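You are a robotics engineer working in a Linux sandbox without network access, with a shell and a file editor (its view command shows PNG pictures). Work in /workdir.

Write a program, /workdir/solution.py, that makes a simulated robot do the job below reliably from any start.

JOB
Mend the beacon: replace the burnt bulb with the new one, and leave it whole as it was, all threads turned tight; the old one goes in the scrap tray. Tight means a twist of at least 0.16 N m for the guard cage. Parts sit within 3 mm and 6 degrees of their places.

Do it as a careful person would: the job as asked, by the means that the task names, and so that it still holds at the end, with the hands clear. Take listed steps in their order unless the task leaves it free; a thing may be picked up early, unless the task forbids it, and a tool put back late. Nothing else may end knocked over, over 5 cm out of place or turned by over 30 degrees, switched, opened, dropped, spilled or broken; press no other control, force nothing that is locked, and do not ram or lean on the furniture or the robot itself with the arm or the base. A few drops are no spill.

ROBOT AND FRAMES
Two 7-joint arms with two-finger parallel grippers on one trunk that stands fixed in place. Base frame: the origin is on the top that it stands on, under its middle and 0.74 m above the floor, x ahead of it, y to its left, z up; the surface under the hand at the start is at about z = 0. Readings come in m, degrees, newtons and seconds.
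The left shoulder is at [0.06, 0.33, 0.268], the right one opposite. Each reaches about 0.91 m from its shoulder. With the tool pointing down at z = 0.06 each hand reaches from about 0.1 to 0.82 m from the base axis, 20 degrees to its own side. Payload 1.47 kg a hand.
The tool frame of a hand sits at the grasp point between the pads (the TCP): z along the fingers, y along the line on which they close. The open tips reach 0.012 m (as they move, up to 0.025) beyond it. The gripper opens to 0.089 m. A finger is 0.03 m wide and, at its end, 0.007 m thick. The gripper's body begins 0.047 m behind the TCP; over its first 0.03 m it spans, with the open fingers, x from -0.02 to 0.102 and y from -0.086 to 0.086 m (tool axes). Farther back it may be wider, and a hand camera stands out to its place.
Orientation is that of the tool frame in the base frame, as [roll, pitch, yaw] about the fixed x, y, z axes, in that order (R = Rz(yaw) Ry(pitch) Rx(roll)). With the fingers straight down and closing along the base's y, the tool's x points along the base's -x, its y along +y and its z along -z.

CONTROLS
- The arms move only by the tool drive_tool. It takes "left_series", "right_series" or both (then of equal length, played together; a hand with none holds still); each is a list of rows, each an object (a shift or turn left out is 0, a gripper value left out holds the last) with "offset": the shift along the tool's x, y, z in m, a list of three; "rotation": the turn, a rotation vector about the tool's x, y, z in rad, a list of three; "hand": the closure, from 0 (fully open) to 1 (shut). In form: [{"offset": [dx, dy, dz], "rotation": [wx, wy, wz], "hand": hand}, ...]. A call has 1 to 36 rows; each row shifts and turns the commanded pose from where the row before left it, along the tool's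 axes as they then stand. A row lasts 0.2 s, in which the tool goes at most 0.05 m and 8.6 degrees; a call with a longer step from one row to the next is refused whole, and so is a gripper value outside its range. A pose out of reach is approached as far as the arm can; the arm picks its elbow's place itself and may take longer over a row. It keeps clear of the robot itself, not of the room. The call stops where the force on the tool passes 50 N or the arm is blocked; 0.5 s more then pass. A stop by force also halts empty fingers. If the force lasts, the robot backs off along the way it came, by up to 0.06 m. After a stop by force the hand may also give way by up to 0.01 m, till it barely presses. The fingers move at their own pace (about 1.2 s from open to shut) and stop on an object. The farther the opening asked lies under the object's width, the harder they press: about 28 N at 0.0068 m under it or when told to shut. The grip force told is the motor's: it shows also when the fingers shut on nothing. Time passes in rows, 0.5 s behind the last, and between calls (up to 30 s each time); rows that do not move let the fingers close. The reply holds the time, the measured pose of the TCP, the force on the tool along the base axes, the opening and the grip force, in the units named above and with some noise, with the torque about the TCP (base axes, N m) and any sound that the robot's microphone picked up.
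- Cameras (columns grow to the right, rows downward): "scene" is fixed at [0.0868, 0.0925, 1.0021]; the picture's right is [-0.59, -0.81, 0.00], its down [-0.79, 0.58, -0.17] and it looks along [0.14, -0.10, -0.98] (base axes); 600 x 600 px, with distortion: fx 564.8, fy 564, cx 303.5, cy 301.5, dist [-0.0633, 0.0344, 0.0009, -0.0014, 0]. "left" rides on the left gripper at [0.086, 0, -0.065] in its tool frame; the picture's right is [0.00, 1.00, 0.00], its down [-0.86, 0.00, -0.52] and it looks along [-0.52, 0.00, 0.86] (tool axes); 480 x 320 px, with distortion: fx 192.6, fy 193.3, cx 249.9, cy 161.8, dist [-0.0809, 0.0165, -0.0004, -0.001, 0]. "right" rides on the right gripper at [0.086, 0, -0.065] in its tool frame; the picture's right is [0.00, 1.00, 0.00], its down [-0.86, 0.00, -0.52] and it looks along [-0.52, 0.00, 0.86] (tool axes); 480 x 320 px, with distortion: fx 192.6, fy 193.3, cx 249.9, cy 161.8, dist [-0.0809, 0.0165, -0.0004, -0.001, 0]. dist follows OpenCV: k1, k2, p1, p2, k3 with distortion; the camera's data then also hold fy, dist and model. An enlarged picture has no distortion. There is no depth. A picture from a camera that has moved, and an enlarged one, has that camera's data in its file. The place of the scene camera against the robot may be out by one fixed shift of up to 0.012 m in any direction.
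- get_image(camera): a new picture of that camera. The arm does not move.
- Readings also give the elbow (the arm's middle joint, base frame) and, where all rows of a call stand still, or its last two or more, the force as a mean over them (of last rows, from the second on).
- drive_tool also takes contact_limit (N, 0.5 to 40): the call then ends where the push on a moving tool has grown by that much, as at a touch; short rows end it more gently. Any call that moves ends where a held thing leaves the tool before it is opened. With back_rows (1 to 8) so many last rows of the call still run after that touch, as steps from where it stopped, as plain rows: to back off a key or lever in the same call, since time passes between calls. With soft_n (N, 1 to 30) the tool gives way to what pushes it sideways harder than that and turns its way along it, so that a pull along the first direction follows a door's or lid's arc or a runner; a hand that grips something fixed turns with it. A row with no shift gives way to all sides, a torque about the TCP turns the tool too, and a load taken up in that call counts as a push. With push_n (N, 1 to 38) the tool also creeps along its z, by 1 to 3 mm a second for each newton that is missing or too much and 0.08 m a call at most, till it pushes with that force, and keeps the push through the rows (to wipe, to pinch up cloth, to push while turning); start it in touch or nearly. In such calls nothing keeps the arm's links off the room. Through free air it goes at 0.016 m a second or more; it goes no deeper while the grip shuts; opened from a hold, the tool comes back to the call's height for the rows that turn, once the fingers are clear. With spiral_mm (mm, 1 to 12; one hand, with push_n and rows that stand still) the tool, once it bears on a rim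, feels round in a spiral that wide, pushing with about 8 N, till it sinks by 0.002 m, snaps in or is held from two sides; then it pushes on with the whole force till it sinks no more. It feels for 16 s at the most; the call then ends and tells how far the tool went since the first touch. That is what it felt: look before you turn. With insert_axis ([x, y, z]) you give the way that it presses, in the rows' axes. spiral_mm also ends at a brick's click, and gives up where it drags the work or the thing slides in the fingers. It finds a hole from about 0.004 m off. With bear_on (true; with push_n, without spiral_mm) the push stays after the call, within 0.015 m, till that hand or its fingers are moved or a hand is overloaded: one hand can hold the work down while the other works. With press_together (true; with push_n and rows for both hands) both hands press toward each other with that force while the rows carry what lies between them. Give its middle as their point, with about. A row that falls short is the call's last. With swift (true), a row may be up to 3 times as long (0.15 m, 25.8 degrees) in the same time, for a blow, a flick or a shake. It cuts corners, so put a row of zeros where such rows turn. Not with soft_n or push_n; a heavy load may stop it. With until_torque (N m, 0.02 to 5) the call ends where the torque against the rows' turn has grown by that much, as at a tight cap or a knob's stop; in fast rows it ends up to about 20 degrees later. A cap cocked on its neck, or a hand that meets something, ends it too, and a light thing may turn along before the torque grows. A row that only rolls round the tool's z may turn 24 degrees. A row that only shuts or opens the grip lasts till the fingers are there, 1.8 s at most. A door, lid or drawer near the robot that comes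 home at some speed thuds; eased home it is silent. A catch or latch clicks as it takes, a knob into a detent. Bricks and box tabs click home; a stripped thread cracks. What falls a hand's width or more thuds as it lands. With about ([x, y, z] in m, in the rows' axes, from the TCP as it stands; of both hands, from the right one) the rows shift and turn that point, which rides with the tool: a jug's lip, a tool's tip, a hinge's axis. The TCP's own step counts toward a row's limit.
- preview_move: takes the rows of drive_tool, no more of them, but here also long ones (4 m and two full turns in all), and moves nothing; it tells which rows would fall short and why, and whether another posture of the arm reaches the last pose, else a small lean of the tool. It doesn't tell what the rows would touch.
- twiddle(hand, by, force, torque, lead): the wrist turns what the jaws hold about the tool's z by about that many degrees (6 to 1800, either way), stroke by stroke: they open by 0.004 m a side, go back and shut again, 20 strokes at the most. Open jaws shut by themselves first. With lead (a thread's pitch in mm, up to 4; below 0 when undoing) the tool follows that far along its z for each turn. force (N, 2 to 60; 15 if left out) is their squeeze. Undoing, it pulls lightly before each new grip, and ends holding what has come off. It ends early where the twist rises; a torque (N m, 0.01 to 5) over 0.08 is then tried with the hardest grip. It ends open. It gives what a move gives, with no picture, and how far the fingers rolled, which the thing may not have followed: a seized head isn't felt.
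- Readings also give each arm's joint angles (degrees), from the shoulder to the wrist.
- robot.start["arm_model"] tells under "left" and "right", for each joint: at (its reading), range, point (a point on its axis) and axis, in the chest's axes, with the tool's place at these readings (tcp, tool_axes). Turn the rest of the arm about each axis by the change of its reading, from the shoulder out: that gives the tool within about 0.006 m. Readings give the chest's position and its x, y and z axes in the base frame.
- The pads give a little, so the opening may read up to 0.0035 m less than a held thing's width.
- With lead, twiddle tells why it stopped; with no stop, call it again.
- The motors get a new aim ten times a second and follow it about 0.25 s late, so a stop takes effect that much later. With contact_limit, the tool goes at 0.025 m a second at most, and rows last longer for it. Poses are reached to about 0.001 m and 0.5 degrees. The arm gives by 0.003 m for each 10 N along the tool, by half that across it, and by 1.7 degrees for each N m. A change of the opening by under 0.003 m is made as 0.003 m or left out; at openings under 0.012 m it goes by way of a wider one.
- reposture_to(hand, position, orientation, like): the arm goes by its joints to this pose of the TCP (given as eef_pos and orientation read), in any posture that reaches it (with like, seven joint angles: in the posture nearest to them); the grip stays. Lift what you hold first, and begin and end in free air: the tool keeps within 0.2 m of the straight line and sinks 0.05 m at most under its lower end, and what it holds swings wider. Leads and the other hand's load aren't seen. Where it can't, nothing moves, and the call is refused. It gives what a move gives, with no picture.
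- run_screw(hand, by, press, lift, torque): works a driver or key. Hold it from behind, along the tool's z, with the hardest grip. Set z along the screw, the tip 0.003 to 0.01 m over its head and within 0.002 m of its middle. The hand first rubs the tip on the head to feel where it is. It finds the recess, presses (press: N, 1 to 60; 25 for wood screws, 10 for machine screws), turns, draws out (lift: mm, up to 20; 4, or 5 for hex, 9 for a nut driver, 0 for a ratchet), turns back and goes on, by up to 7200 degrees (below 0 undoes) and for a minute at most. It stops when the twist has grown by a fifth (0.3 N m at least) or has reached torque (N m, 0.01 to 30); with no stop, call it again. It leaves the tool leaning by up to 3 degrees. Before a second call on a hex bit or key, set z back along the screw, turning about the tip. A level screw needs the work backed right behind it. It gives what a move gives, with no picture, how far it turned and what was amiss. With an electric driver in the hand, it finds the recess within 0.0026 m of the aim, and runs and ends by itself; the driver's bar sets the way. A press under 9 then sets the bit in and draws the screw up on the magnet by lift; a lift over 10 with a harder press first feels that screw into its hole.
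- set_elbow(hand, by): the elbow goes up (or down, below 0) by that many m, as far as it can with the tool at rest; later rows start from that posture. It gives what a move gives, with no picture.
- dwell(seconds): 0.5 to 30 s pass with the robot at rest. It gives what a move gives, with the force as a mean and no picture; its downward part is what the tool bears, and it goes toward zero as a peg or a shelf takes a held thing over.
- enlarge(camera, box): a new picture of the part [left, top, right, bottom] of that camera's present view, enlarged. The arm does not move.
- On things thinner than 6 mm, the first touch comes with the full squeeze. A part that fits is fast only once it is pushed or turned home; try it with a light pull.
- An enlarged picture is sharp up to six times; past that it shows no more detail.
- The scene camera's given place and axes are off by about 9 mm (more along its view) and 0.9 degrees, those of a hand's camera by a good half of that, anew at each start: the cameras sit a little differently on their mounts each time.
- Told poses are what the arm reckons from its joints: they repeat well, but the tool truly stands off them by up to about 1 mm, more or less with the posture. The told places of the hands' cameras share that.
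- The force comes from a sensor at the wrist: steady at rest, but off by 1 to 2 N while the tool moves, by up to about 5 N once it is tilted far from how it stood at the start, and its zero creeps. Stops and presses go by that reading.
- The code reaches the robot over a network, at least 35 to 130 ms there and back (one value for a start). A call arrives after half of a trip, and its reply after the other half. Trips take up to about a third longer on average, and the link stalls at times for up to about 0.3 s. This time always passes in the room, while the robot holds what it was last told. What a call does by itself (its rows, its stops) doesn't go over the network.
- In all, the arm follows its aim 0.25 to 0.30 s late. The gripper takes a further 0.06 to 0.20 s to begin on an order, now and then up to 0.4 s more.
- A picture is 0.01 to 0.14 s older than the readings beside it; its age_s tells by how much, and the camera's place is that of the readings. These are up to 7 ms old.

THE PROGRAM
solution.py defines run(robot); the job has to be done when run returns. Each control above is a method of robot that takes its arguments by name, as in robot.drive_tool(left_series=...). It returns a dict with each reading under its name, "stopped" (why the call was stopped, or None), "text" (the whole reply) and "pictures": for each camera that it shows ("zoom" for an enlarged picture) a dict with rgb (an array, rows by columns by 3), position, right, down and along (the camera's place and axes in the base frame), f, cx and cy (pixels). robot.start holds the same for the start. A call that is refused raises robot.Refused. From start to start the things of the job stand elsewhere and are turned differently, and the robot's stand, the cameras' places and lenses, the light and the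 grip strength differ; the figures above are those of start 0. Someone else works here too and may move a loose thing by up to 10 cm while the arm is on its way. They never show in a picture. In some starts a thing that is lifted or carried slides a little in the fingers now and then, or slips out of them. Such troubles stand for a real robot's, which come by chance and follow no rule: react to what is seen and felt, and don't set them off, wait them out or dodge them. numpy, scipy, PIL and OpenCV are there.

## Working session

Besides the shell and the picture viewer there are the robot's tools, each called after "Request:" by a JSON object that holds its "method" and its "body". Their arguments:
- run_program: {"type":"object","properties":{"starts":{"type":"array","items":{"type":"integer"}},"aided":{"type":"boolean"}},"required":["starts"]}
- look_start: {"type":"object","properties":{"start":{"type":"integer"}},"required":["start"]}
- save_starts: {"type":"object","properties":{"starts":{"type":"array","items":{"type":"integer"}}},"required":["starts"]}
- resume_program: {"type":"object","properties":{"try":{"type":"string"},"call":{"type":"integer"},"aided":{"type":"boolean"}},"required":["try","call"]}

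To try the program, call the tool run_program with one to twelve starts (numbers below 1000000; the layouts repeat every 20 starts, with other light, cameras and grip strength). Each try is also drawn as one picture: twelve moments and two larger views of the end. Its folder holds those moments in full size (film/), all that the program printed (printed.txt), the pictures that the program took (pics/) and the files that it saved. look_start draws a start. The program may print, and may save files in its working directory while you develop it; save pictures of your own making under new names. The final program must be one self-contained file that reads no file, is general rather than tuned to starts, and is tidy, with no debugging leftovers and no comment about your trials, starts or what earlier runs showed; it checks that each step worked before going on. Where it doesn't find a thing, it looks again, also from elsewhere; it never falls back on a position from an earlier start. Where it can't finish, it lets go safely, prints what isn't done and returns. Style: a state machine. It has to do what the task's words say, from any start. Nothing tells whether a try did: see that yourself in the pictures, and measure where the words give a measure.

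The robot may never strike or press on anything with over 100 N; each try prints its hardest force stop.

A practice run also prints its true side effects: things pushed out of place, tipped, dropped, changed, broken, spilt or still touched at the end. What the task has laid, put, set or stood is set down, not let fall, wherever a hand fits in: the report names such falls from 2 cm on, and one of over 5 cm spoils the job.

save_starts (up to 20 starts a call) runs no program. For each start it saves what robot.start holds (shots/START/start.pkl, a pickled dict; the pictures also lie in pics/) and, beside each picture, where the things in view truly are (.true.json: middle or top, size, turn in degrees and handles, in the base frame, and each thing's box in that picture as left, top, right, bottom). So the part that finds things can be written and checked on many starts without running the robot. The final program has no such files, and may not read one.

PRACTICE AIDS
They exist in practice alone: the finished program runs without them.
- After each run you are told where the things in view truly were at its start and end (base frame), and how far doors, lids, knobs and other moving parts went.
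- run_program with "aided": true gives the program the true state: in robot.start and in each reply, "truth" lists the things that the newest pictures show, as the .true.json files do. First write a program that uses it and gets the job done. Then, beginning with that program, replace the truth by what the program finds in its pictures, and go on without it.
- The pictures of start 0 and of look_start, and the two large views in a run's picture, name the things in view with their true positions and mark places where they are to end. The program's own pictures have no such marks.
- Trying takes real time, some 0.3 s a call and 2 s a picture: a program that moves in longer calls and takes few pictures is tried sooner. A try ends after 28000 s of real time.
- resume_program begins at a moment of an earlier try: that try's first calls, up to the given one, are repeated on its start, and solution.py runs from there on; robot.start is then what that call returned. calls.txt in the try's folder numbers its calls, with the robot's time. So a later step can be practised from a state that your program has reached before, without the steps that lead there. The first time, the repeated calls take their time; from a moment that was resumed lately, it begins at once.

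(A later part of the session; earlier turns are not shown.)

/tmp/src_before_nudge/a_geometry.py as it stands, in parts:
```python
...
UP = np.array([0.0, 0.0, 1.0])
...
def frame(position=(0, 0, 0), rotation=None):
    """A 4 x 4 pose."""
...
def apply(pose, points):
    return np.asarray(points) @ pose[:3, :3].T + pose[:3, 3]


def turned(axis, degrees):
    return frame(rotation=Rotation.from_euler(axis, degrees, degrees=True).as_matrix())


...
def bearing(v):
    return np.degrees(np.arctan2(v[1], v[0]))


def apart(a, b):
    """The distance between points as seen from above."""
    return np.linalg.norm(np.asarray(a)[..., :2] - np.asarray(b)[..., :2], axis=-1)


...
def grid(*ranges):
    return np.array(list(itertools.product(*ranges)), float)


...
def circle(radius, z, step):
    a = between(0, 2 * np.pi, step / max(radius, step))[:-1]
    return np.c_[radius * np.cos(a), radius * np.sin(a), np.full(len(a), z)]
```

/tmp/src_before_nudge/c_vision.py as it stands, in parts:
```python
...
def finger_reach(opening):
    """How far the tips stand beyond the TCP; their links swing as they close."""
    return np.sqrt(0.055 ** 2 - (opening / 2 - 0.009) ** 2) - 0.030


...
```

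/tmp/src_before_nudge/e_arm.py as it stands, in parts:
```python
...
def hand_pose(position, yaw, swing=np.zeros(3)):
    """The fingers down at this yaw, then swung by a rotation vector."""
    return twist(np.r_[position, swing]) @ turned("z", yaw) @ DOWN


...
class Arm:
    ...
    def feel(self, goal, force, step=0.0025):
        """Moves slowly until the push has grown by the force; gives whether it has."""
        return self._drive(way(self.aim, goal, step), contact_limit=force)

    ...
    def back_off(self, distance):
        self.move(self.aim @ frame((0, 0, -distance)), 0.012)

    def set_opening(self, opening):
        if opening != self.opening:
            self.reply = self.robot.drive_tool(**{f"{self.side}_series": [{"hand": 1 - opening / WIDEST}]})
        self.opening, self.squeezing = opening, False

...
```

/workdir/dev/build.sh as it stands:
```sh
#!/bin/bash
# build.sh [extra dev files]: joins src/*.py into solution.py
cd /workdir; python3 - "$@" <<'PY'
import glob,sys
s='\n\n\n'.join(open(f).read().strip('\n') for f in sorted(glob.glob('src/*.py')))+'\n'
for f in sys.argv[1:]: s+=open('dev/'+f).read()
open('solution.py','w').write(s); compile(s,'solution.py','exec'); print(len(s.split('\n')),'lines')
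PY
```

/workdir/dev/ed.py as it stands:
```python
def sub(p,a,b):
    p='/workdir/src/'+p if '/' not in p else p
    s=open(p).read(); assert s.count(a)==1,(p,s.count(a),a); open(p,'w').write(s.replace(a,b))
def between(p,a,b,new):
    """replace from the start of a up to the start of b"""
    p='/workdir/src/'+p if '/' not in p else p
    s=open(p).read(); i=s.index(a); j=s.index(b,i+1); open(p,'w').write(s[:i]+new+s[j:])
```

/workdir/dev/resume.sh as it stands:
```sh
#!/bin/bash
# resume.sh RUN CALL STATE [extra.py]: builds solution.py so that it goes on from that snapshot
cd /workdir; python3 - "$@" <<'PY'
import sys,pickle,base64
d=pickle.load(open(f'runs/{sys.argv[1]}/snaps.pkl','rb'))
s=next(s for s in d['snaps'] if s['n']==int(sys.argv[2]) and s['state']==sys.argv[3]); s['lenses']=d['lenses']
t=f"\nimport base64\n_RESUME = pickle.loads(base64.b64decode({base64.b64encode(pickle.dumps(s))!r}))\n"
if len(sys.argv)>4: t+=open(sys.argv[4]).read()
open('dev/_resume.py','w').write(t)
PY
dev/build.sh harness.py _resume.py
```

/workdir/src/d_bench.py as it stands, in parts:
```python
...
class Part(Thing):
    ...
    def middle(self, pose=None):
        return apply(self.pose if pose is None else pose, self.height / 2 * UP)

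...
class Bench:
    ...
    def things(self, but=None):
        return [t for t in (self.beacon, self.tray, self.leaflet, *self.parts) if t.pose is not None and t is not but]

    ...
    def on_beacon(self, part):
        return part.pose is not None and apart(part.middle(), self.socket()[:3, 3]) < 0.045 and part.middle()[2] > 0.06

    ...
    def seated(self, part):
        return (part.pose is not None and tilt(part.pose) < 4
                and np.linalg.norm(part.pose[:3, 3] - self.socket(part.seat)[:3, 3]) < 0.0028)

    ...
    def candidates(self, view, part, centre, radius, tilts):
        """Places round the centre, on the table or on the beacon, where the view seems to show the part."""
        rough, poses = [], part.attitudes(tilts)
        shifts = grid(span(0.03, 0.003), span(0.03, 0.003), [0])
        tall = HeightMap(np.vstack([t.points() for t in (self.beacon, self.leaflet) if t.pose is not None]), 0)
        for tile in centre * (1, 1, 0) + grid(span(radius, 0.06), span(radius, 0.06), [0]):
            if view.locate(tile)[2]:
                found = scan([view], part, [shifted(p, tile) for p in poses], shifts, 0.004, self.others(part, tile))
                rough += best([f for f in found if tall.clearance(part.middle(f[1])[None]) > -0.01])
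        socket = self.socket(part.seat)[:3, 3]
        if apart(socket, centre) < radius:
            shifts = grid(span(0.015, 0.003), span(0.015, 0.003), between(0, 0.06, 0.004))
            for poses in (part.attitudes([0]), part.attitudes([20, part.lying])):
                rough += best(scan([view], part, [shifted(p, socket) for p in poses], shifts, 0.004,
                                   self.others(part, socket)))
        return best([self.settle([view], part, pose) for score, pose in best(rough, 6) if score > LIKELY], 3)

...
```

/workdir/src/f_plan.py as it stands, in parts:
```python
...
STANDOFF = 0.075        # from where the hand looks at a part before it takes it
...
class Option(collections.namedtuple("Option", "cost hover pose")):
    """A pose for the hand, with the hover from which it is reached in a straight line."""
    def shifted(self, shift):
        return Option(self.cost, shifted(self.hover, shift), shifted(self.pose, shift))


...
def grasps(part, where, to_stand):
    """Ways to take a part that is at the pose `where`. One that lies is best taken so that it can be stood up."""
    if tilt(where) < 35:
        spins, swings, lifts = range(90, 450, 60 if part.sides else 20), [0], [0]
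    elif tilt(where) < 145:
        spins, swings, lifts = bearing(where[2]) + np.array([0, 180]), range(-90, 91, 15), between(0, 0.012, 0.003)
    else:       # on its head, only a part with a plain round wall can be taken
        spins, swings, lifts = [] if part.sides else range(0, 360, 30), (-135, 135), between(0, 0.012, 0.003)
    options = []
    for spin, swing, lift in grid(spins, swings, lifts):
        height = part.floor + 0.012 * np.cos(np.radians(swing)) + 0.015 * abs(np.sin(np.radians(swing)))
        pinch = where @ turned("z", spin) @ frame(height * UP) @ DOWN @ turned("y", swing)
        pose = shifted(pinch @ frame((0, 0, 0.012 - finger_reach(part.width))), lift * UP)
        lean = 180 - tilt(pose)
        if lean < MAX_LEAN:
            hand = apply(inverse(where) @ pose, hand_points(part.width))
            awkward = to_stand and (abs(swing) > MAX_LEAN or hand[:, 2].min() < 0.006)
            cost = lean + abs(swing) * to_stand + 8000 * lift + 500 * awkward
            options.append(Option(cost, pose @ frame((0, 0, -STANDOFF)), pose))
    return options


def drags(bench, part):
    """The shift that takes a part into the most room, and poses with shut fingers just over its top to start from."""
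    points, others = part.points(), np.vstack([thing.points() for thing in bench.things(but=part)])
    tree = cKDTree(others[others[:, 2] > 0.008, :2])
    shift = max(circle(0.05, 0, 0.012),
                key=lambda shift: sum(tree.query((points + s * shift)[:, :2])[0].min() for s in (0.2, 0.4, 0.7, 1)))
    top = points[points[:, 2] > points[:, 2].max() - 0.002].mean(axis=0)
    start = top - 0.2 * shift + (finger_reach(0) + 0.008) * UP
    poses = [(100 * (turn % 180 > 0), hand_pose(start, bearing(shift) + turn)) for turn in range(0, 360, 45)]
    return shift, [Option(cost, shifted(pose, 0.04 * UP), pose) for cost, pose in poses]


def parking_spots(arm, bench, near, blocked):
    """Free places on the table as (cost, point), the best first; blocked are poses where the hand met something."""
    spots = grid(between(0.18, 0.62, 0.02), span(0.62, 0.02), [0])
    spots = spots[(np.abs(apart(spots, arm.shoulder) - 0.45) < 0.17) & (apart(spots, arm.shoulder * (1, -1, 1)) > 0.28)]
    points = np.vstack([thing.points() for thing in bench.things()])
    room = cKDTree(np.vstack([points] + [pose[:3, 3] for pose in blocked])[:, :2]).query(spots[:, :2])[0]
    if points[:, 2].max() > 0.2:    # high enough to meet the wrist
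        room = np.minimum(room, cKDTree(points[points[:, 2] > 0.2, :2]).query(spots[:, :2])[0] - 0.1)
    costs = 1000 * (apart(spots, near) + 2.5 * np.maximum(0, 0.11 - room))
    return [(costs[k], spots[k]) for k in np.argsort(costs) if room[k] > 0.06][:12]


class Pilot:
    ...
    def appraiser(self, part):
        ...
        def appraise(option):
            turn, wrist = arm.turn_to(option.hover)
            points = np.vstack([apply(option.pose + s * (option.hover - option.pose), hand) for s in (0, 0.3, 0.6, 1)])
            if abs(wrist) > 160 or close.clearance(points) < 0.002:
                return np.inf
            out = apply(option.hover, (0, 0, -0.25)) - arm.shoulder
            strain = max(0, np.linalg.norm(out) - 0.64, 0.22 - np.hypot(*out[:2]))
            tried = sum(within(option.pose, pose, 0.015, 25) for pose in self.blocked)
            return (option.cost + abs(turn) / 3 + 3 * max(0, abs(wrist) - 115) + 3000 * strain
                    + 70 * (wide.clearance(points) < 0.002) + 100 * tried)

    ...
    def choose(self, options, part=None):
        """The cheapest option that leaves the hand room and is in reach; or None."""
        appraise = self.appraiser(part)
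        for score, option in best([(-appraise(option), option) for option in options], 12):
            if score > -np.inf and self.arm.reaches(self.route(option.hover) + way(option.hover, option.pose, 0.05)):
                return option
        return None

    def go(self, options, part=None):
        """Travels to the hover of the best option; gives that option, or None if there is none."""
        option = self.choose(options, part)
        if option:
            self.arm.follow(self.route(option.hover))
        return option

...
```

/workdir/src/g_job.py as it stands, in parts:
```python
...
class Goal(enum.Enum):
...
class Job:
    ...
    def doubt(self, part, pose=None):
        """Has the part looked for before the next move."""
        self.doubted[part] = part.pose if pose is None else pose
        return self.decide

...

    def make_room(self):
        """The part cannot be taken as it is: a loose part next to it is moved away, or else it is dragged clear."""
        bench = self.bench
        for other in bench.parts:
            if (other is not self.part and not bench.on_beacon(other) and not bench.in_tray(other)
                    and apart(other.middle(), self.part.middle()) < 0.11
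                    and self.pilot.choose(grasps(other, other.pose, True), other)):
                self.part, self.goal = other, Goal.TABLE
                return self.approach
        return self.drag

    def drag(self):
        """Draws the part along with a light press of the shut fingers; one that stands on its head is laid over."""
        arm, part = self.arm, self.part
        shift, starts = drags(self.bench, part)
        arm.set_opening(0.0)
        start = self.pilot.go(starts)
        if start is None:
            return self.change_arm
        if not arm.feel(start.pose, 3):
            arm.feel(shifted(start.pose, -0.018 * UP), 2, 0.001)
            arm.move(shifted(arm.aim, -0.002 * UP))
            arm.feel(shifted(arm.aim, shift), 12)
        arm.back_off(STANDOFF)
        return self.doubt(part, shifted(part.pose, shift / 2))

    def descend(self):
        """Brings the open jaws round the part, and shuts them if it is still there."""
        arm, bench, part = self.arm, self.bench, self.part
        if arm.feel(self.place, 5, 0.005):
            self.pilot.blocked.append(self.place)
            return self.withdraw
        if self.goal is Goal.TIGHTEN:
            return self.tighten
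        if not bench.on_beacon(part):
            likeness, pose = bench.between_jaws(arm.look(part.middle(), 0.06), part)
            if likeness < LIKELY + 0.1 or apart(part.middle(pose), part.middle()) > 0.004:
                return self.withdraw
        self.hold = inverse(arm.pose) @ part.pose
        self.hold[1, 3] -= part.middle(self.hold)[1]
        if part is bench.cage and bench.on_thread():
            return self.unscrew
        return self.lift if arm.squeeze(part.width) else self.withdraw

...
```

View /workdir/my/z.png

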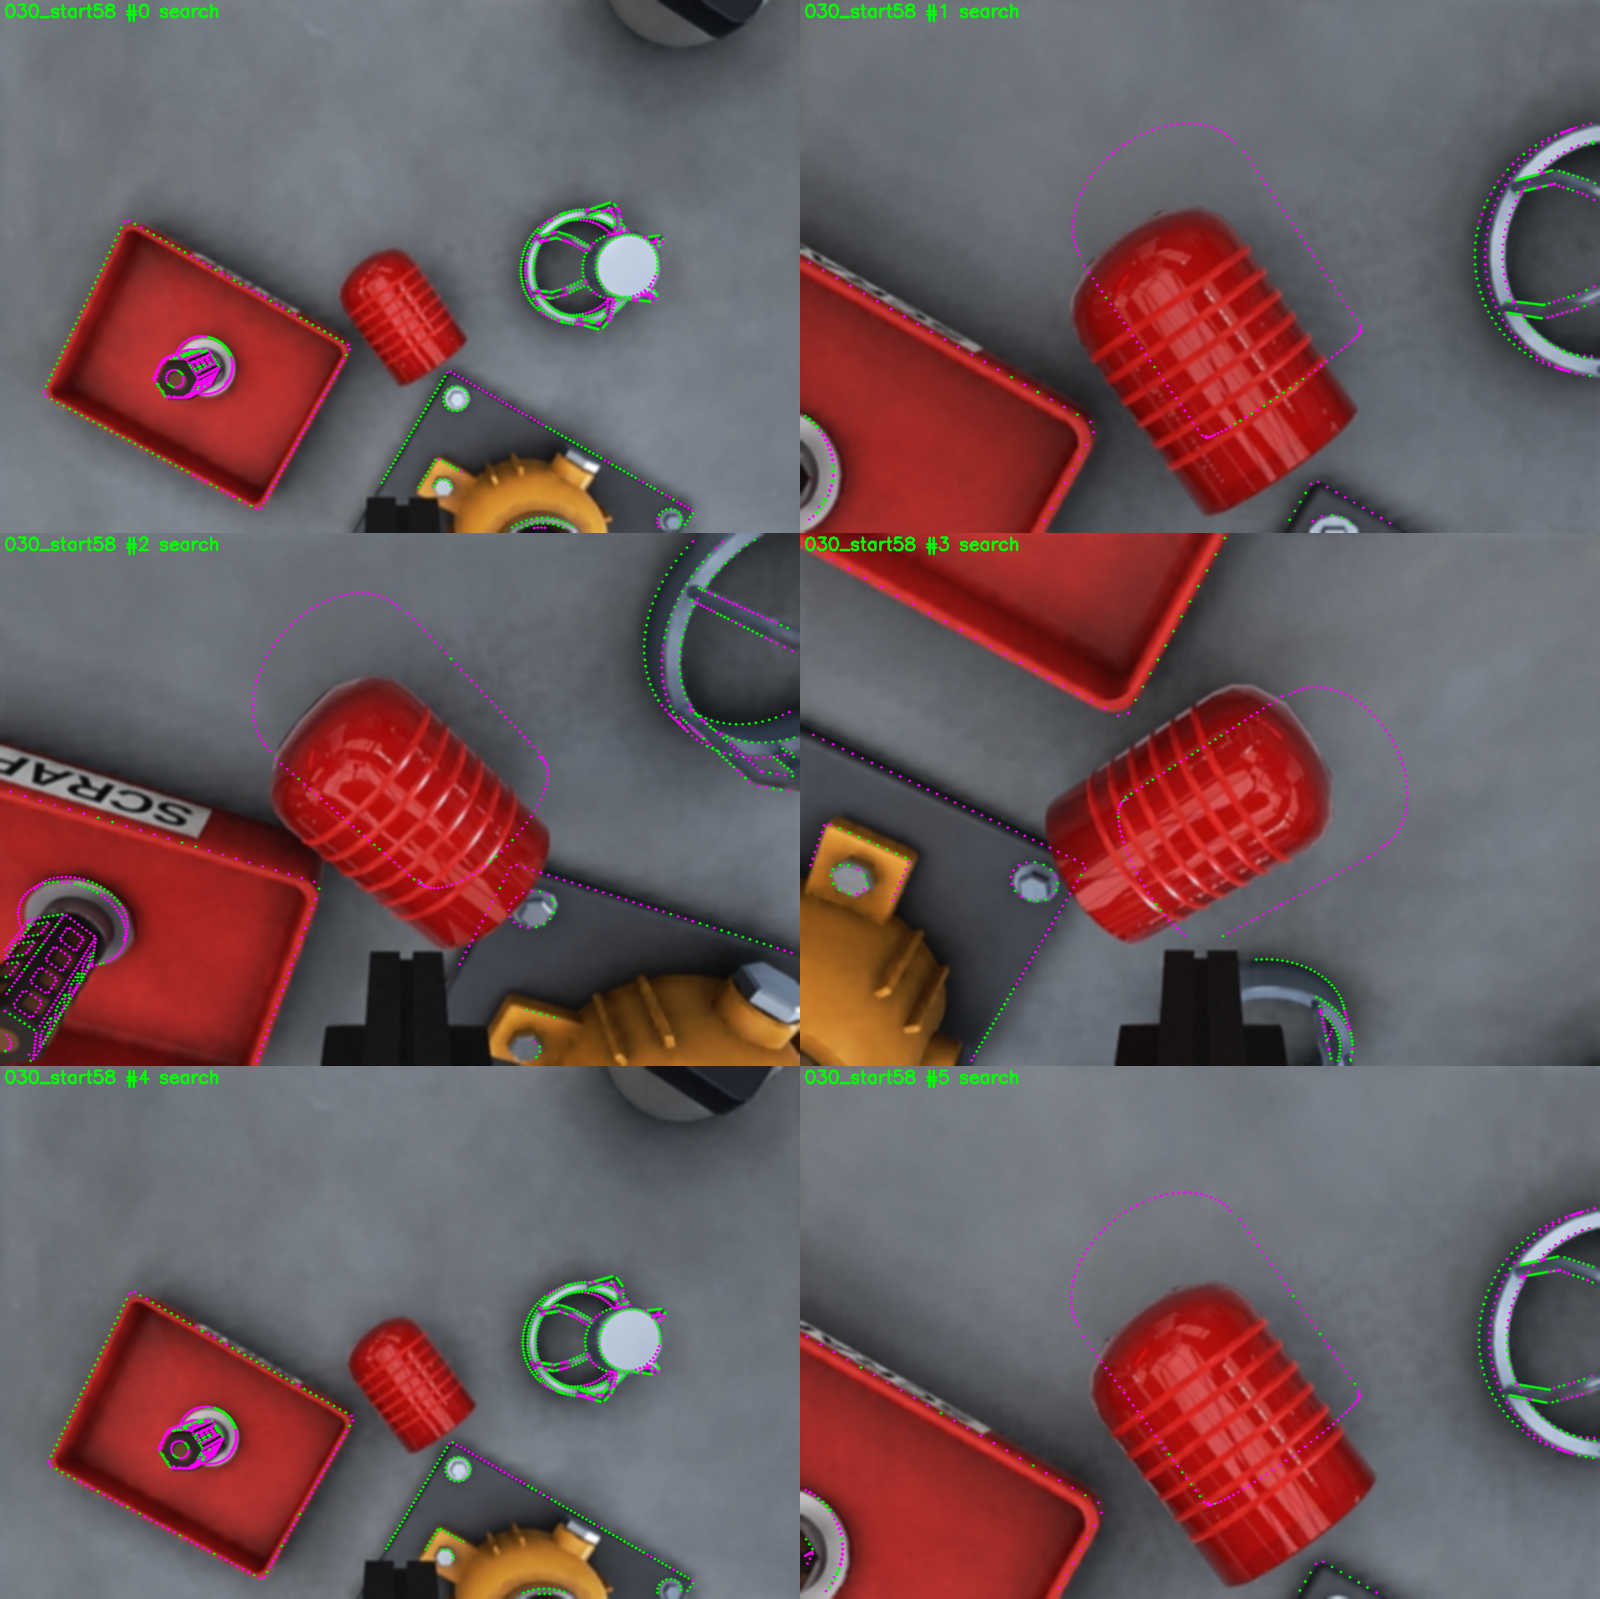

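```bash
cd /workdir/dev; python3 - <<'E'
from ed import *
between('f_plan.py','def drags(','def parking_spots(','''def shoves(bench, part):
    """Poses for the shut fingers beside a part, from which a push toward its middle takes it into free room."""
    points, others = part.points()[::5], np.vstack([thing.points() for thing in bench.things(but=part)])
    tree, options = cKDTree(others[others[:, 2] > 0.005, :2]), []
    for ahead in circle(1, 0, np.radians(15)):
        room = np.mean([tree.query((points + s * ahead)[:, :2])[0].min() for s in (0.01, 0.02, 0.035, 0.05)])
        for back, share, turn in grid(between(0.025, 0.085, 0.01), (0.7, 1.35), range(0, 360, 90)):
            pose = hand_pose(part.middle() * (1, 1, share) - back * ahead + finger_reach(0) * UP, bearing(ahead) + turn)
            options.append(Option(1000 * back - 15000 * min(room, 0.03), shifted(pose, STANDOFF * UP), pose))
    return options


''')
between('g_job.py','    def make_room(','    def descend(','''    def make_room(self):
        """The part cannot be taken as it is: a loose part that is in the way is moved, or else it is pushed clear."""
        bench, part, pilot = self.bench, self.part, self.pilot
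        for other in bench.parts:
            if other is not part and not bench.on_beacon(other) and apart(other.middle(), part.middle()) < 0.13:
                where, other.pose = other.pose, None
                freed, other.pose = pilot.choose(grasps(part, part.pose, True), part), where
                if freed and pilot.choose(grasps(other, where, True), other):
                    self.part, self.goal = other, Goal.TABLE
                    return self.approach
        return self.shove

    def shove(self):
        """Pushes the part along the table with the shut fingers; one that stands on its head is thereby laid over."""
        arm, part = self.arm, self.part
        arm.set_opening(0.0)
        start = None if self.bench.seated(part) else self.pilot.go(shoves(self.bench, part))
        if start is None:
            return self.change_arm
        push = (part.middle() - start.pose[:3, 3]) * (1, 1, 0)
        if arm.feel(start.pose, 4, 0.005):
            self.pilot.blocked.append(start.pose)
        else:
            arm.feel(shifted(start.pose, push), 6, 0.003)
        arm.back_off(STANDOFF)
        return self.doubt(part, shifted(part.pose, 0.7 * push))

''')
sub('f_plan.py','''            out = apply(option.hover, (0, 0, -0.25)) - arm.shoulder
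            strain = max(0, np.linalg.norm(out) - 0.64, 0.22 - np.hypot(*out[:2]))
''','''            out = apply(option.hover, (0, 0, -0.25)) - arm.shoulder
            strain = max(0, np.linalg.norm(out) - 0.64, 0.22 - np.hypot(*out[:2]), 0.1 - out[0])
''')
E
cd ..; dev/resume.sh 027_start58 229 approach
```

```text
1771 lines
```

Request:
{"method": "resume_program", "body": {"try": "027_start58", "call": 229, "aided": true}}

```text
start 58: the program ran to its end; ended at 685 s after 120 calls; force stops 0; side effects: none; picture: runs/031_start58/film.png
truly, at the start (base frame, m): bulb middle [0.368, 0.265, 0.029], turned 105.0 degrees; beacon dome middle [0.34, 0.1, 0.095], turned -90.0 degrees; guard cage middle [0.34, 0.1, 0.106], turned -90.0 degrees; scrap tray top [0.35, -0.13, 0.004], turned -90.0 degrees; leaflet middle [0.562, 0.216, 0.133], turned -85.0 degrees; scrap tray middle [0.35, -0.13, 0.015], turned -90.0 degrees
truly, at the end (base frame, m): bulb middle [0.34, 0.1, 0.087], turned 90.0 degrees; holding collar middle [0.34, 0.1, 0.075], turned -91.0 degrees; beacon dome middle [0.341, 0.099, 0.095], turned -35.0 degrees; guard cage middle [0.34, 0.1, 0.106], turned -85.0 degrees; burnt bulb middle [0.35, -0.13, 0.033], turned -90.0 degrees; scrap tray top [0.35, -0.13, 0.004], turned -90.0 degrees
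The beacon is mended; the cage was turned to 0.30 N m.
```

```bash
cd /workdir; grep -vE "dwell" runs/031_start58/log.txt | cut -c1-170 | head -34; dev/resume.sh 027_start56 217 search
```

```text
[229    0.0] APPROACH dome SOCKET left elbow (44.0 364.9 563.0)
[230  442.6] MAKE_ROOM dome SOCKET left elbow (44.0 364.9 563.0)
[230  442.6] SHOVE dome SOCKET left elbow (44.0 364.9 563.0)
[234  453.1]    l 16 {'contact_limit': 4} p=(328.7 -5.8 55.5) F=[0.2, 0.2, 0.3] Tz=-0.02 w=0.0 j7=-8.9 e=0.55  
[235  458.9]    l 26 {'contact_limit': 6} p=(263.8 -43.8 55.6) F=[0.6, 0.1, 0.6] Tz=-0.03 w=0.0 j7=2.0 e=0.55  
[236  461.3] SEARCH dome SOCKET left elbow (84.7 285.0 561.0)
[241  467.0]   confirm #1 0.1s dome 0.54 (219.3 -61.4 23.1) tilt 91.6 yaw 73 ERR (1.3 -0.4 -1.9) true tilt 90 yaw -16.0
[247  475.4]   pinpoint #3 0.2s dome 0.68 (218.9 -62.1 23.2) tilt 89.6 yaw -102 ERR (0.9 -1.1 -1.8) true tilt 90 yaw -16.0
[247  475.4] APPROACH dome SOCKET left elbow (77.1 286.8 562.0)
[251  482.2]   confirm #4 0.1s dome 0.76 (218.9 -60.5 24.0) tilt 91.0 yaw 73 ERR (0.9 0.5 -1.0) true tilt 90 yaw -16.0
[253  483.9] DESCEND dome SOCKET left elbow (116.2 143.8 493.9)
[254  487.5]    l 15 {'contact_limit': 5} p=(214.8 -76.5 33.6) F=[-0.1, 0.2, 0.3] Tz=-0.03 w=0.0733 j7=-16.7 e=0.49  
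[255  487.5]   between_jaws #5 0.0s dome 0.77 (218.3 -62.4 24.5) tilt 90.2 yaw 66 ERR (0.3 -1.4 -0.5) true tilt 90 yaw -16.0
[256  489.8] LIFT dome SOCKET left elbow (123.8 142.7 491.0)
[257  491.6]    l 6 {'contact_limit': 12} p=(213.6 -76.8 63.3) F=[0.0, 0.1, -0.4] Tz=-0.03 w=0.0502 j7=-17.3 e=0.50  
[258  491.6]   in_hand #6 0.2s dome 0.86 hold (-42.2 0.5 33.2) swing 60.1 | (217.6 -61.8 55.3) tilt 91.3 yaw 37 ERR (-0.4 0.2 0.3) true tilt 90 yaw -15.0
[258  491.6] CARRY dome SOCKET left elbow (119.8 156.2 502.0)
[260  502.0] AIM_OFF dome TABLE left elbow (207.0 218.9 501.9)
[261  502.0]   in_hand #7 0.1s dome 0.91 hold (-40.6 0.6 33.8) swing 59.2 | (200.1 -80.0 150.0) tilt 1.3 yaw -179 ERR (0.1 -0.0 1.0) true tilt 2 yaw -123.0
[261  502.0] LOWER dome TABLE left elbow (207.0 218.9 501.9)
[263  511.5]    l 36 {'contact_limit': 3} p=(209.3 -80.0 76.9) F=[-0.1, 0.0, -0.3] Tz=-0.05 w=0.0502 j7=-146.0 e=0.47  
[265  513.8]    l 3 {'contact_limit': 3} p=(209.4 -80.6 67.6) F=[0.1, 0.2, -0.3] Tz=-0.02 w=0.0502 j7=-146.4 e=0.46  
[266  517.6]    l 24 {'contact_limit': 3} p=(209.4 -80.6 53.2) F=[-0.1, 0.3, 0.9] Tz=-0.03 w=0.0502 j7=-147.1 e=0.46 stopped in row 16 (left hand): the force on the to 
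[266  517.6] RELEASE dome TABLE left elbow (242.1 185.9 455.0)
[268  521.5] CHECK dome TABLE left elbow (258.0 192.9 442.8)
[269  521.5]   confirm #8 0.1s dome 0.88 (199.6 -81.2 38.1) tilt 0.7 yaw -179 ERR (0.6 -0.2 1.1) true tilt 0 yaw -124.0
[269  521.5] APPROACH dome SOCKET left elbow (258.0 192.9 442.8)
[272  525.6]   confirm #9 0.1s dome 0.92 (199.6 -81.1 37.9) tilt 0.1 yaw -179 ERR (0.6 -0.1 0.9) true tilt 0 yaw -124.0
[274  527.5] DESCEND dome SOCKET left elbow (82.2 274.0 559.0)
[275  531.1]    l 15 {'contact_limit': 5} p=(199.4 -81.1 52.8) F=[-0.1, 0.0, 0.4] Tz=-0.02 w=0.0737 j7=-92.2 e=0.54  
[276  531.1]   between_jaws #10 0.1s dome 0.86 (199.4 -81.1 37.5) tilt 0.7 yaw -179 ERR (0.4 -0.1 0.5) true tilt 0 yaw -124.0
[277  533.5] LIFT dome SOCKET left elbow (114.0 235.0 544.9)
[278  535.3]    l 6 {'contact_limit': 12} p=(199.2 -81.5 83.2) F=[0.1, 0.3, -0.6] Tz=-0.02 w=0.0509 j7=-94.4 e=0.55  
[279  535.3]   in_hand #11 0.2s dome 0.82 hold (-0.7 -0.1 52.9) swing 0.0 | (199.6 -81.4 67.8) tilt 0.1 yaw -179 ERR (0.6 -0.4 0.8) true tilt 0 yaw -124.0
1771 lines
```

Request:
{"method": "resume_program", "body": {"try": "027_start56", "call": 217, "aided": true}}

```text
start 56: the program ran to its end; ended at 814 s after 160 calls; force stops 0; side effects: none; picture: runs/032_start56/film.png
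truly, at the start (base frame, m): bulb middle [0.173, 0.122, 0.029], turned 135.0 degrees; beacon dome middle [0.29, 0.1, 0.095], turned -90.0 degrees; guard cage middle [0.29, 0.1, 0.106], turned -90.0 degrees; scrap tray top [0.3, -0.13, 0.004], turned -90.0 degrees; scrap tray middle [0.3, -0.13, 0.015], turned -90.0 degrees; leaflet middle [0.604, 0.163, 0.133], turned -82.0 degrees
truly, at the end (base frame, m): bulb middle [0.29, 0.1, 0.087], turned 149.0 degrees; beacon dome middle [0.29, 0.1, 0.095], turned -91.0 degrees; guard cage middle [0.29, 0.1, 0.106], turned 153.0 degrees; burnt bulb middle [0.299, -0.132, 0.033], turned -90.0 degrees; scrap tray top [0.3, -0.13, 0.004], turned -90.0 degrees; box of beacon domes middle [0.68, 0.7, 0.05], turned -87.0 degrees; box of spare seals middle [0.695, -0.535, 0.03], turned -86.0 degrees
The beacon is mended; the cage was turned to 0.29 N m.
```

```bash
cd /workdir; grep -vE "dwell" runs/032_start56/log.txt | cut -c1-170 | head -60
```

```text
[217    0.0] SEARCH guard cage SOCKET left elbow (-73.8 320.9 533.8)
[220  427.1]   candidates #0 5.9s guard cage [0] 0.44 (297.4 114.0 137.3) tilt 94.4 yaw -18 ERR (-91.6 -199.0 89.3) true tilt 180 yaw -4.0 | 0.34 (387.6 311.1 48.1) tilt 
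[221  427.1]   confirm #1 1.3s guard cage 0.37 (295.7 118.5 123.2) tilt 93.8 yaw 50 ERR (-93.3 -194.5 75.2) true tilt 180 yaw -4.0
[227  441.9]   pinpoint #3 31.2s guard cage 0.26 (289.7 114.8 104.8) tilt 24.9 yaw 124 ERR (-99.3 -198.2 56.8) true tilt 180 yaw -4.0
[228  441.9]   confirm #4 0.3s guard cage 0.15 (387.8 298.1 48.1) tilt 3.5 yaw 49 ERR (-1.2 -14.9 0.1) true tilt 180 yaw -4.0
[229  441.9]   confirm #5 0.9s guard cage 0.14 (323.7 64.9 48.0) tilt 3.6 yaw 54 ERR (-65.3 -248.1 0.0) true tilt 180 yaw -4.0
[229  441.9]   candidates #5 20.2s guard cage [96] 0.44 (297.4 114.0 137.3) tilt 94.4 yaw -18 ERR (-91.6 -199.0 89.3) true tilt 180 yaw -4.0 | 0.41 (305.5 158.5 35.4) til
[230  441.9]   confirm #6 1.1s guard cage 0.08 (290.2 101.0 105.9) tilt 0.1 yaw -89 ERR (-98.8 -212.0 57.9) true tilt 180 yaw -4.0
[231  441.9]   confirm #7 0.8s guard cage 0.27 (310.9 156.6 35.4) tilt 92.6 yaw -85 ERR (-78.1 -156.4 -12.6) true tilt 180 yaw -4.0
[232  441.9]   confirm #8 0.3s guard cage 0.17 (389.3 308.1 35.2) tilt 96.1 yaw 57 ERR (0.3 -4.9 -12.8) true tilt 180 yaw -4.0
[232  441.9]   candidates #8 3.9s guard cage [180] 0.44 (297.4 114.0 137.3) tilt 94.4 yaw -18 ERR (-91.6 -199.0 89.3) true tilt 180 yaw -4.0 | 0.41 (388.2 306.3 47.8) til
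[233  441.9]   confirm #9 0.8s guard cage 0.10 (290.0 101.2 105.9) tilt 0.1 yaw -70 ERR (-99.0 -211.8 57.9) true tilt 180 yaw -4.0
[234  441.9]   confirm #10 0.2s guard cage 0.64 (390.2 312.5 47.8) tilt 179.6 yaw 177 ERR (1.2 -0.5 -0.2) true tilt 180 yaw -4.0
[240  510.4]   pinpoint #12 0.4s guard cage 0.76 (388.4 312.8 47.7) tilt 179.9 yaw 176 ERR (-0.6 -0.2 -0.3) true tilt 180 yaw -4.0
[240  510.4] APPROACH guard cage SOCKET left elbow (-0.0 340.0 560.1)
[240  510.4] MAKE_ROOM guard cage SOCKET left elbow (-0.0 340.0 560.1)
[240  510.4] SHOVE guard cage SOCKET left elbow (-0.0 340.0 560.1)
[244  521.5]    l 16 {'contact_limit': 4} p=(315.8 294.3 88.7) F=[-0.1, -0.3, 0.4] Tz=0.01 w=0.0 j7=-67.8 e=0.55  
[245  527.3]    l 26 {'contact_limit': 6} p=(388.0 313.9 89.1) F=[-0.2, -0.4, 0.4] Tz=0.01 w=0.0 j7=-71.7 e=0.57  
[246  529.8] SEARCH guard cage SOCKET left elbow (-7.9 336.2 558.1)
[250  532.8]   confirm #14 0.5s guard cage 0.21 (439.6 328.9 47.7) tilt 179.5 yaw 172 ERR (2.6 -1.1 14.7) true tilt 112 yaw -44.0
[250  532.8]   candidates #14 2.3s guard cage [0] 0.20 (478.1 336.0 48.0) tilt 1.0 yaw 29 ERR (41.1 6.0 15.0) true tilt 112 yaw -44.0 | 0.18 (408.3 311.5 48.0) tilt 1.2 y
[251  532.8]   confirm #15 0.4s guard cage 0.15 (462.5 339.4 48.0) tilt 0.8 yaw 78 ERR (25.5 9.4 15.0) true tilt 112 yaw -44.0
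[252  532.8]   confirm #16 0.4s guard cage 0.18 (429.5 321.3 47.9) tilt 0.1 yaw 77 ERR (-7.5 -8.7 14.9) true tilt 112 yaw -44.0
[253  532.8]   confirm #17 0.4s guard cage 0.16 (450.2 329.9 48.0) tilt 1.2 yaw 59 ERR (13.2 -0.1 15.0) true tilt 112 yaw -44.0
[253  532.8]   candidates #17 17.2s guard cage [96] 0.52 (439.7 330.8 35.7) tilt 94.8 yaw -70 ERR (2.7 0.8 2.7) true tilt 112 yaw -44.0 | 0.35 (476.0 325.4 35.4) tilt 95.
[254  532.8]   confirm #18 0.7s guard cage 0.39 (440.2 330.0 36.0) tilt 94.8 yaw -76 ERR (3.2 0.0 3.0) true tilt 112 yaw -44.0
[260  564.1]   pinpoint #20 46.9s guard cage 0.67 (437.2 329.8 32.7) tilt 112.1 yaw -44 ERR (0.2 -0.2 -0.3) true tilt 112 yaw -44.0
[260  564.1] APPROACH guard cage SOCKET left elbow (58.0 327.9 566.0)
[262  595.8]    preview: left hand would fall short: row 7, 8, 9, 10, 11 (row 7: joint 4 at its end (1 is at the shoulder); short by 0.006 m and 2.0 degrees; no clear pos
[263  595.8]    preview: left hand would fall short: row 7, 8, 9, 10, 11 (row 7: joint 4 at its end (1 is at the shoulder); short by 0.006 m and 2.0 degrees; no clear pos
[266  598.7]   confirm #21 0.8s guard cage 0.63 (437.8 329.4 32.6) tilt 112.6 yaw -44 ERR (0.8 -0.6 -0.4) true tilt 112 yaw -44.0
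[267  598.7]    preview: left hand would fall short: row 5, 6, 7, 8, 9, 10 (row 5: joint 4 at its end (1 is at the shoulder); short by 0.008 m and 6.0 degrees; no clear p
[268  598.7]    preview: left hand would fall short: row 5, 6, 7, 8, 9 (row 5: joint 4 at its end (1 is at the shoulder); short by 0.008 m and 6.0 degrees; no clear postu
[270  601.5] DESCEND guard cage SOCKET left elbow (-58.2 312.0 541.0)
[271  606.2]    l 16 {'contact_limit': 5} p=(390.8 318.5 31.2) F=[-0.2, -0.4, 0.2] Tz=0.03 w=0.054 j7=116.9 e=0.56  
[273  607.3]   between_jaws #22 0.1s guard cage 0.71 (438.5 330.1 33.4) tilt 112.5 yaw -44 ERR (1.5 0.1 0.4) true tilt 112 yaw -44.0
[274  609.6] LIFT guard cage SOCKET left elbow (113.9 338.0 560.9)
[275  611.5]    l 6 {'contact_limit': 12} p=(389.5 318.4 60.8) F=[0.0, -0.5, -1.3] Tz=0.03 w=0.0312 j7=78.0 e=0.57  
[276  611.5]   in_hand #23 0.4s guard cage 0.81 hold (95.0 1.2 17.4) swing 90.0 | (439.2 329.4 63.2) tilt 112.7 yaw -44 ERR (1.2 0.4 0.2) true tilt 113 yaw -44.0
[276  611.5] CARRY guard cage SOCKET left elbow (60.1 334.1 566.0)
[278  620.2] AIM_OFF guard cage TABLE left elbow (-99.0 487.1 465.0)
[279  620.2]   in_hand #24 0.2s guard cage 0.71 hold (95.0 1.2 17.8) swing 89.9 | (340.2 299.3 144.9) tilt 95.9 yaw -141 ERR (0.2 -0.7 -0.1) true tilt 96 yaw -141.0
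[279  620.2] LOWER guard cage TABLE left elbow (-99.0 487.1 465.0)
[281  629.8]    l 36 {'contact_limit': 3} p=(314.5 344.6 70.3) F=[0.1, -0.1, -0.8] Tz=0.01 w=0.0312 j7=-38.0 e=0.51  
[283  631.9]    l 2 {'contact_limit': 3} p=(315.1 343.0 63.9) F=[-0.4, -0.3, -0.9] Tz=0.02 w=0.0312 j7=-37.7 e=0.52  
[284  637.1]    l 24 {'contact_limit': 3} p=(315.1 343.0 42.8) F=[-0.3, -0.4, 0.3] Tz=0.01 w=0.0312 j7=-38.0 e=0.53 stopped in row 23 (left hand): the force on the to 
[284  637.1] RELEASE guard cage TABLE left elbow (-9.0 450.2 532.0)
[286  641.0] CHECK guard cage TABLE left elbow (-95.1 474.0 477.2)
[287  641.0]   confirm #25 0.7s guard cage 0.57 (338.8 299.8 30.9) tilt 95.9 yaw -139 ERR (-0.2 -0.2 0.9) true tilt 96 yaw -141.0
[287  641.0] APPROACH guard cage SOCKET left elbow (-95.1 474.0 477.2)
[290  645.1]   confirm #26 0.7s guard cage 0.58 (338.4 299.4 30.7) tilt 94.8 yaw -144 ERR (-0.6 -0.6 0.7) true tilt 96 yaw -141.0
[292  647.6] DESCEND guard cage SOCKET left elbow (-203.9 452.1 333.0)
[293  651.4]    l 16 {'contact_limit': 5} p=(307.8 354.3 34.2) F=[0.1, -0.1, 0.3] Tz=0.0 w=0.0536 j7=-78.9 e=0.34  
[294  651.4]   between_jaws #27 0.2s guard cage 0.53 (338.7 299.4 30.5) tilt 94.8 yaw -144 ERR (-0.3 -0.6 0.5) true tilt 96 yaw -141.0
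[295  653.4] LIFT guard cage SOCKET left elbow (-165.9 510.9 337.1)
[296  655.2]    l 6 {'contact_limit': 12} p=(308.2 353.9 63.8) F=[-0.2, -0.3, -1.4] Tz=0.04 w=0.0316 j7=-77.6 e=0.34  
[297  655.2]   in_hand #28 1.6s guard cage 0.60 hold (70.3 -1.3 85.0) swing 44.8 | (339.2 298.7 59.5) tilt 94.6 yaw -142 ERR (-0.8 -0.3 -0.5) true tilt 95 yaw -141.0
[297  655.2] CARRY guard cage SOCKET left elbow (-178.1 494.0 339.1)
[299  663.8] AIM_OFF guard cage TABLE left elbow (88.0 328.0 564.0)
```

```bash
cd /workdir/dev; python3 - <<'E'
from ed import *
sub('f_plan.py','for s in (0.01, 0.02, 0.035, 0.05)])','for s in (0.01, 0.03, 0.05, 0.08)])')
sub('f_plan.py','1000 * back - 15000 * min(room, 0.03)','1000 * back - 10000 * min(room, 0.06)')
sub('d_bench.py','if apart(socket, centre) < radius:','if 0 in tilts and apart(socket, centre) < radius:')
E
cat > flip.py <<'E'
def _first(job, state):
    c = job.bench.collar
    c.pose = c.pose @ frame(c.height * UP) @ turned("y", 180)
    return state
E
cd ..; dev/resume.sh 027_start58 207 approach dev/flip.py
```

```text
1775 lines
```

Request:
{"method": "resume_program", "body": {"try": "027_start58", "call": 207, "aided": true}}

```text
start 58: the program ran to its end; ended at 433 s after 18 calls; force stops 0; side effects: none; picture: runs/033_start58/film.png
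truly, at the start (base frame, m): bulb middle [0.368, 0.265, 0.029], turned 105.0 degrees; beacon dome middle [0.34, 0.1, 0.095], turned -90.0 degrees; guard cage middle [0.34, 0.1, 0.106], turned -90.0 degrees; scrap tray top [0.35, -0.13, 0.004], turned -90.0 degrees; leaflet middle [0.562, 0.216, 0.133], turned -85.0 degrees; scrap tray middle [0.35, -0.13, 0.015], turned -90.0 degrees
truly, at the end (base frame, m): bulb middle [0.34, 0.1, 0.087], turned 90.0 degrees; holding collar middle [0.34, 0.401, 0.013], turned -100.0 degrees; beacon dome middle [0.263, -0.044, 0.026], turned -25.0 degrees; guard cage middle [0.181, 0.041, 0.048], turned -92.0 degrees; scrap tray top [0.35, -0.13, 0.004], turned -90.0 degrees
Stopped, as there is no place to set the holding collar down. Not done: fit the holding collar, fit the dome, fit the guard cage, tighten the cage.
```

```bash
cd /workdir; grep -vE "dwell" runs/033_start58/log.txt | cut -c1-190 | head -40
```

```text
[207    0.0] APPROACH holding collar SOCKET left elbow (55.2 379.0 561.9)
[212  408.7]   confirm #0 0.0s holding collar 0.65 (340.7 400.2 13.1) tilt 179.5 yaw 80 ERR (0.7 -0.8 0.1) true tilt 0 yaw -100.0
[214  410.4] DESCEND holding collar SOCKET left elbow (-78.0 492.0 476.2)
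[215  414.2]    l 16 {'contact_limit': 5} p=(337.2 409.4 31.8) F=[0.2, 0.0, 0.5] Tz=-0.03 w=0.0627 j7=-111.3 e=0.47  
[216  414.2]   between_jaws #1 0.0s holding collar 0.71 (341.2 400.3 12.7) tilt 178.9 yaw 80 ERR (1.2 -0.7 -0.3) true tilt 0 yaw -100.0
[217  416.1] LIFT holding collar SOCKET left elbow (-40.2 530.1 465.0)
[218  417.9]    l 6 {'contact_limit': 12} p=(337.2 409.1 61.8) F=[0.3, -0.1, 0.3] Tz=-0.04 w=0.0407 j7=-109.0 e=0.47  
[219  417.9]   in_hand #2 0.0s holding collar 0.73 hold (0.9 0.1 12.0) swing 133.8 | (341.0 400.0 41.3) tilt 178.9 yaw 80 ERR (1.0 -1.0 -1.7) true tilt 0 yaw -100.0
[219  417.9] CARRY holding collar SOCKET left elbow (-58.1 511.0 472.0)
[219  417.9] GIVE_UP holding collar TABLE left elbow (-58.1 511.0 472.0) there is no place to set the holding collar down
[219  417.9] CARRY holding collar TABLE left elbow (-58.1 511.0 472.0)
[219  417.9] GIVE_UP holding collar TABLE left elbow (-58.1 511.0 472.0) there is no place to set the holding collar down
[219  417.9] SET_DOWN_HERE holding collar TABLE left elbow (-58.1 511.0 472.0)
[220  424.6]    l 17 {'contact_limit': 3} p=(337.1 410.0 32.2) F=[0.2, 0.5, 0.9] Tz=-0.04 w=0.0407 j7=-111.1 e=0.46 stopped in row 14 (left hand): the force on the to 
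[220  424.6] RELEASE holding collar TABLE left elbow (-41.1 530.0 464.1)
[222  428.4] CHECK holding collar TABLE left elbow (-80.1 493.1 474.1)
[223  428.4]   confirm #3 0.0s holding collar 0.65 (341.0 400.4 12.2) tilt 179.8 yaw 80 ERR (1.0 -0.6 -0.8) true tilt 0 yaw -100.0
[223  428.4] RETIRE holding collar TABLE left elbow (-80.1 493.1 474.1)
[225  432.6] REPORT holding collar TABLE left elbow (41.0 389.9 559.1)
[225  432.6] END moves 7 upsets 2 handovers 0 twist None trouble there is no place to set the holding collar down cpu 5
```

```bash
cd /workdir/dev; python3 - <<'E'
from ed import *
sub('f_plan.py','(-135, 135)','(-120, 120)')
E
cd ..; dev/resume.sh 027_start58 207 approach dev/flip.py
```

```text
1775 lines
```

Request:
{"method": "resume_program", "body": {"try": "027_start58", "call": 207, "aided": true}}

```text
start 58: the program ran to its end; ended at 775 s after 173 calls; force stops 0; side effects: none; picture: runs/034_start58/film.png
truly, at the start (base frame, m): bulb middle [0.368, 0.265, 0.029], turned 105.0 degrees; beacon dome middle [0.34, 0.1, 0.095], turned -90.0 degrees; guard cage middle [0.34, 0.1, 0.106], turned -90.0 degrees; scrap tray top [0.35, -0.13, 0.004], turned -90.0 degrees; leaflet middle [0.562, 0.216, 0.133], turned -85.0 degrees; scrap tray middle [0.35, -0.13, 0.015], turned -90.0 degrees
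truly, at the end (base frame, m): bulb middle [0.34, 0.1, 0.087], turned 90.0 degrees; holding collar middle [0.34, 0.1, 0.075], turned -180.0 degrees; beacon dome middle [0.34, 0.101, 0.095], turned -56.0 degrees; guard cage middle [0.34, 0.1, 0.106], turned -85.0 degrees; burnt bulb middle [0.35, -0.13, 0.033], turned -90.0 degrees; scrap tray top [0.35, -0.13, 0.004], turned -90.0 degrees
The beacon is mended; the cage was turned to 0.29 N m.
```

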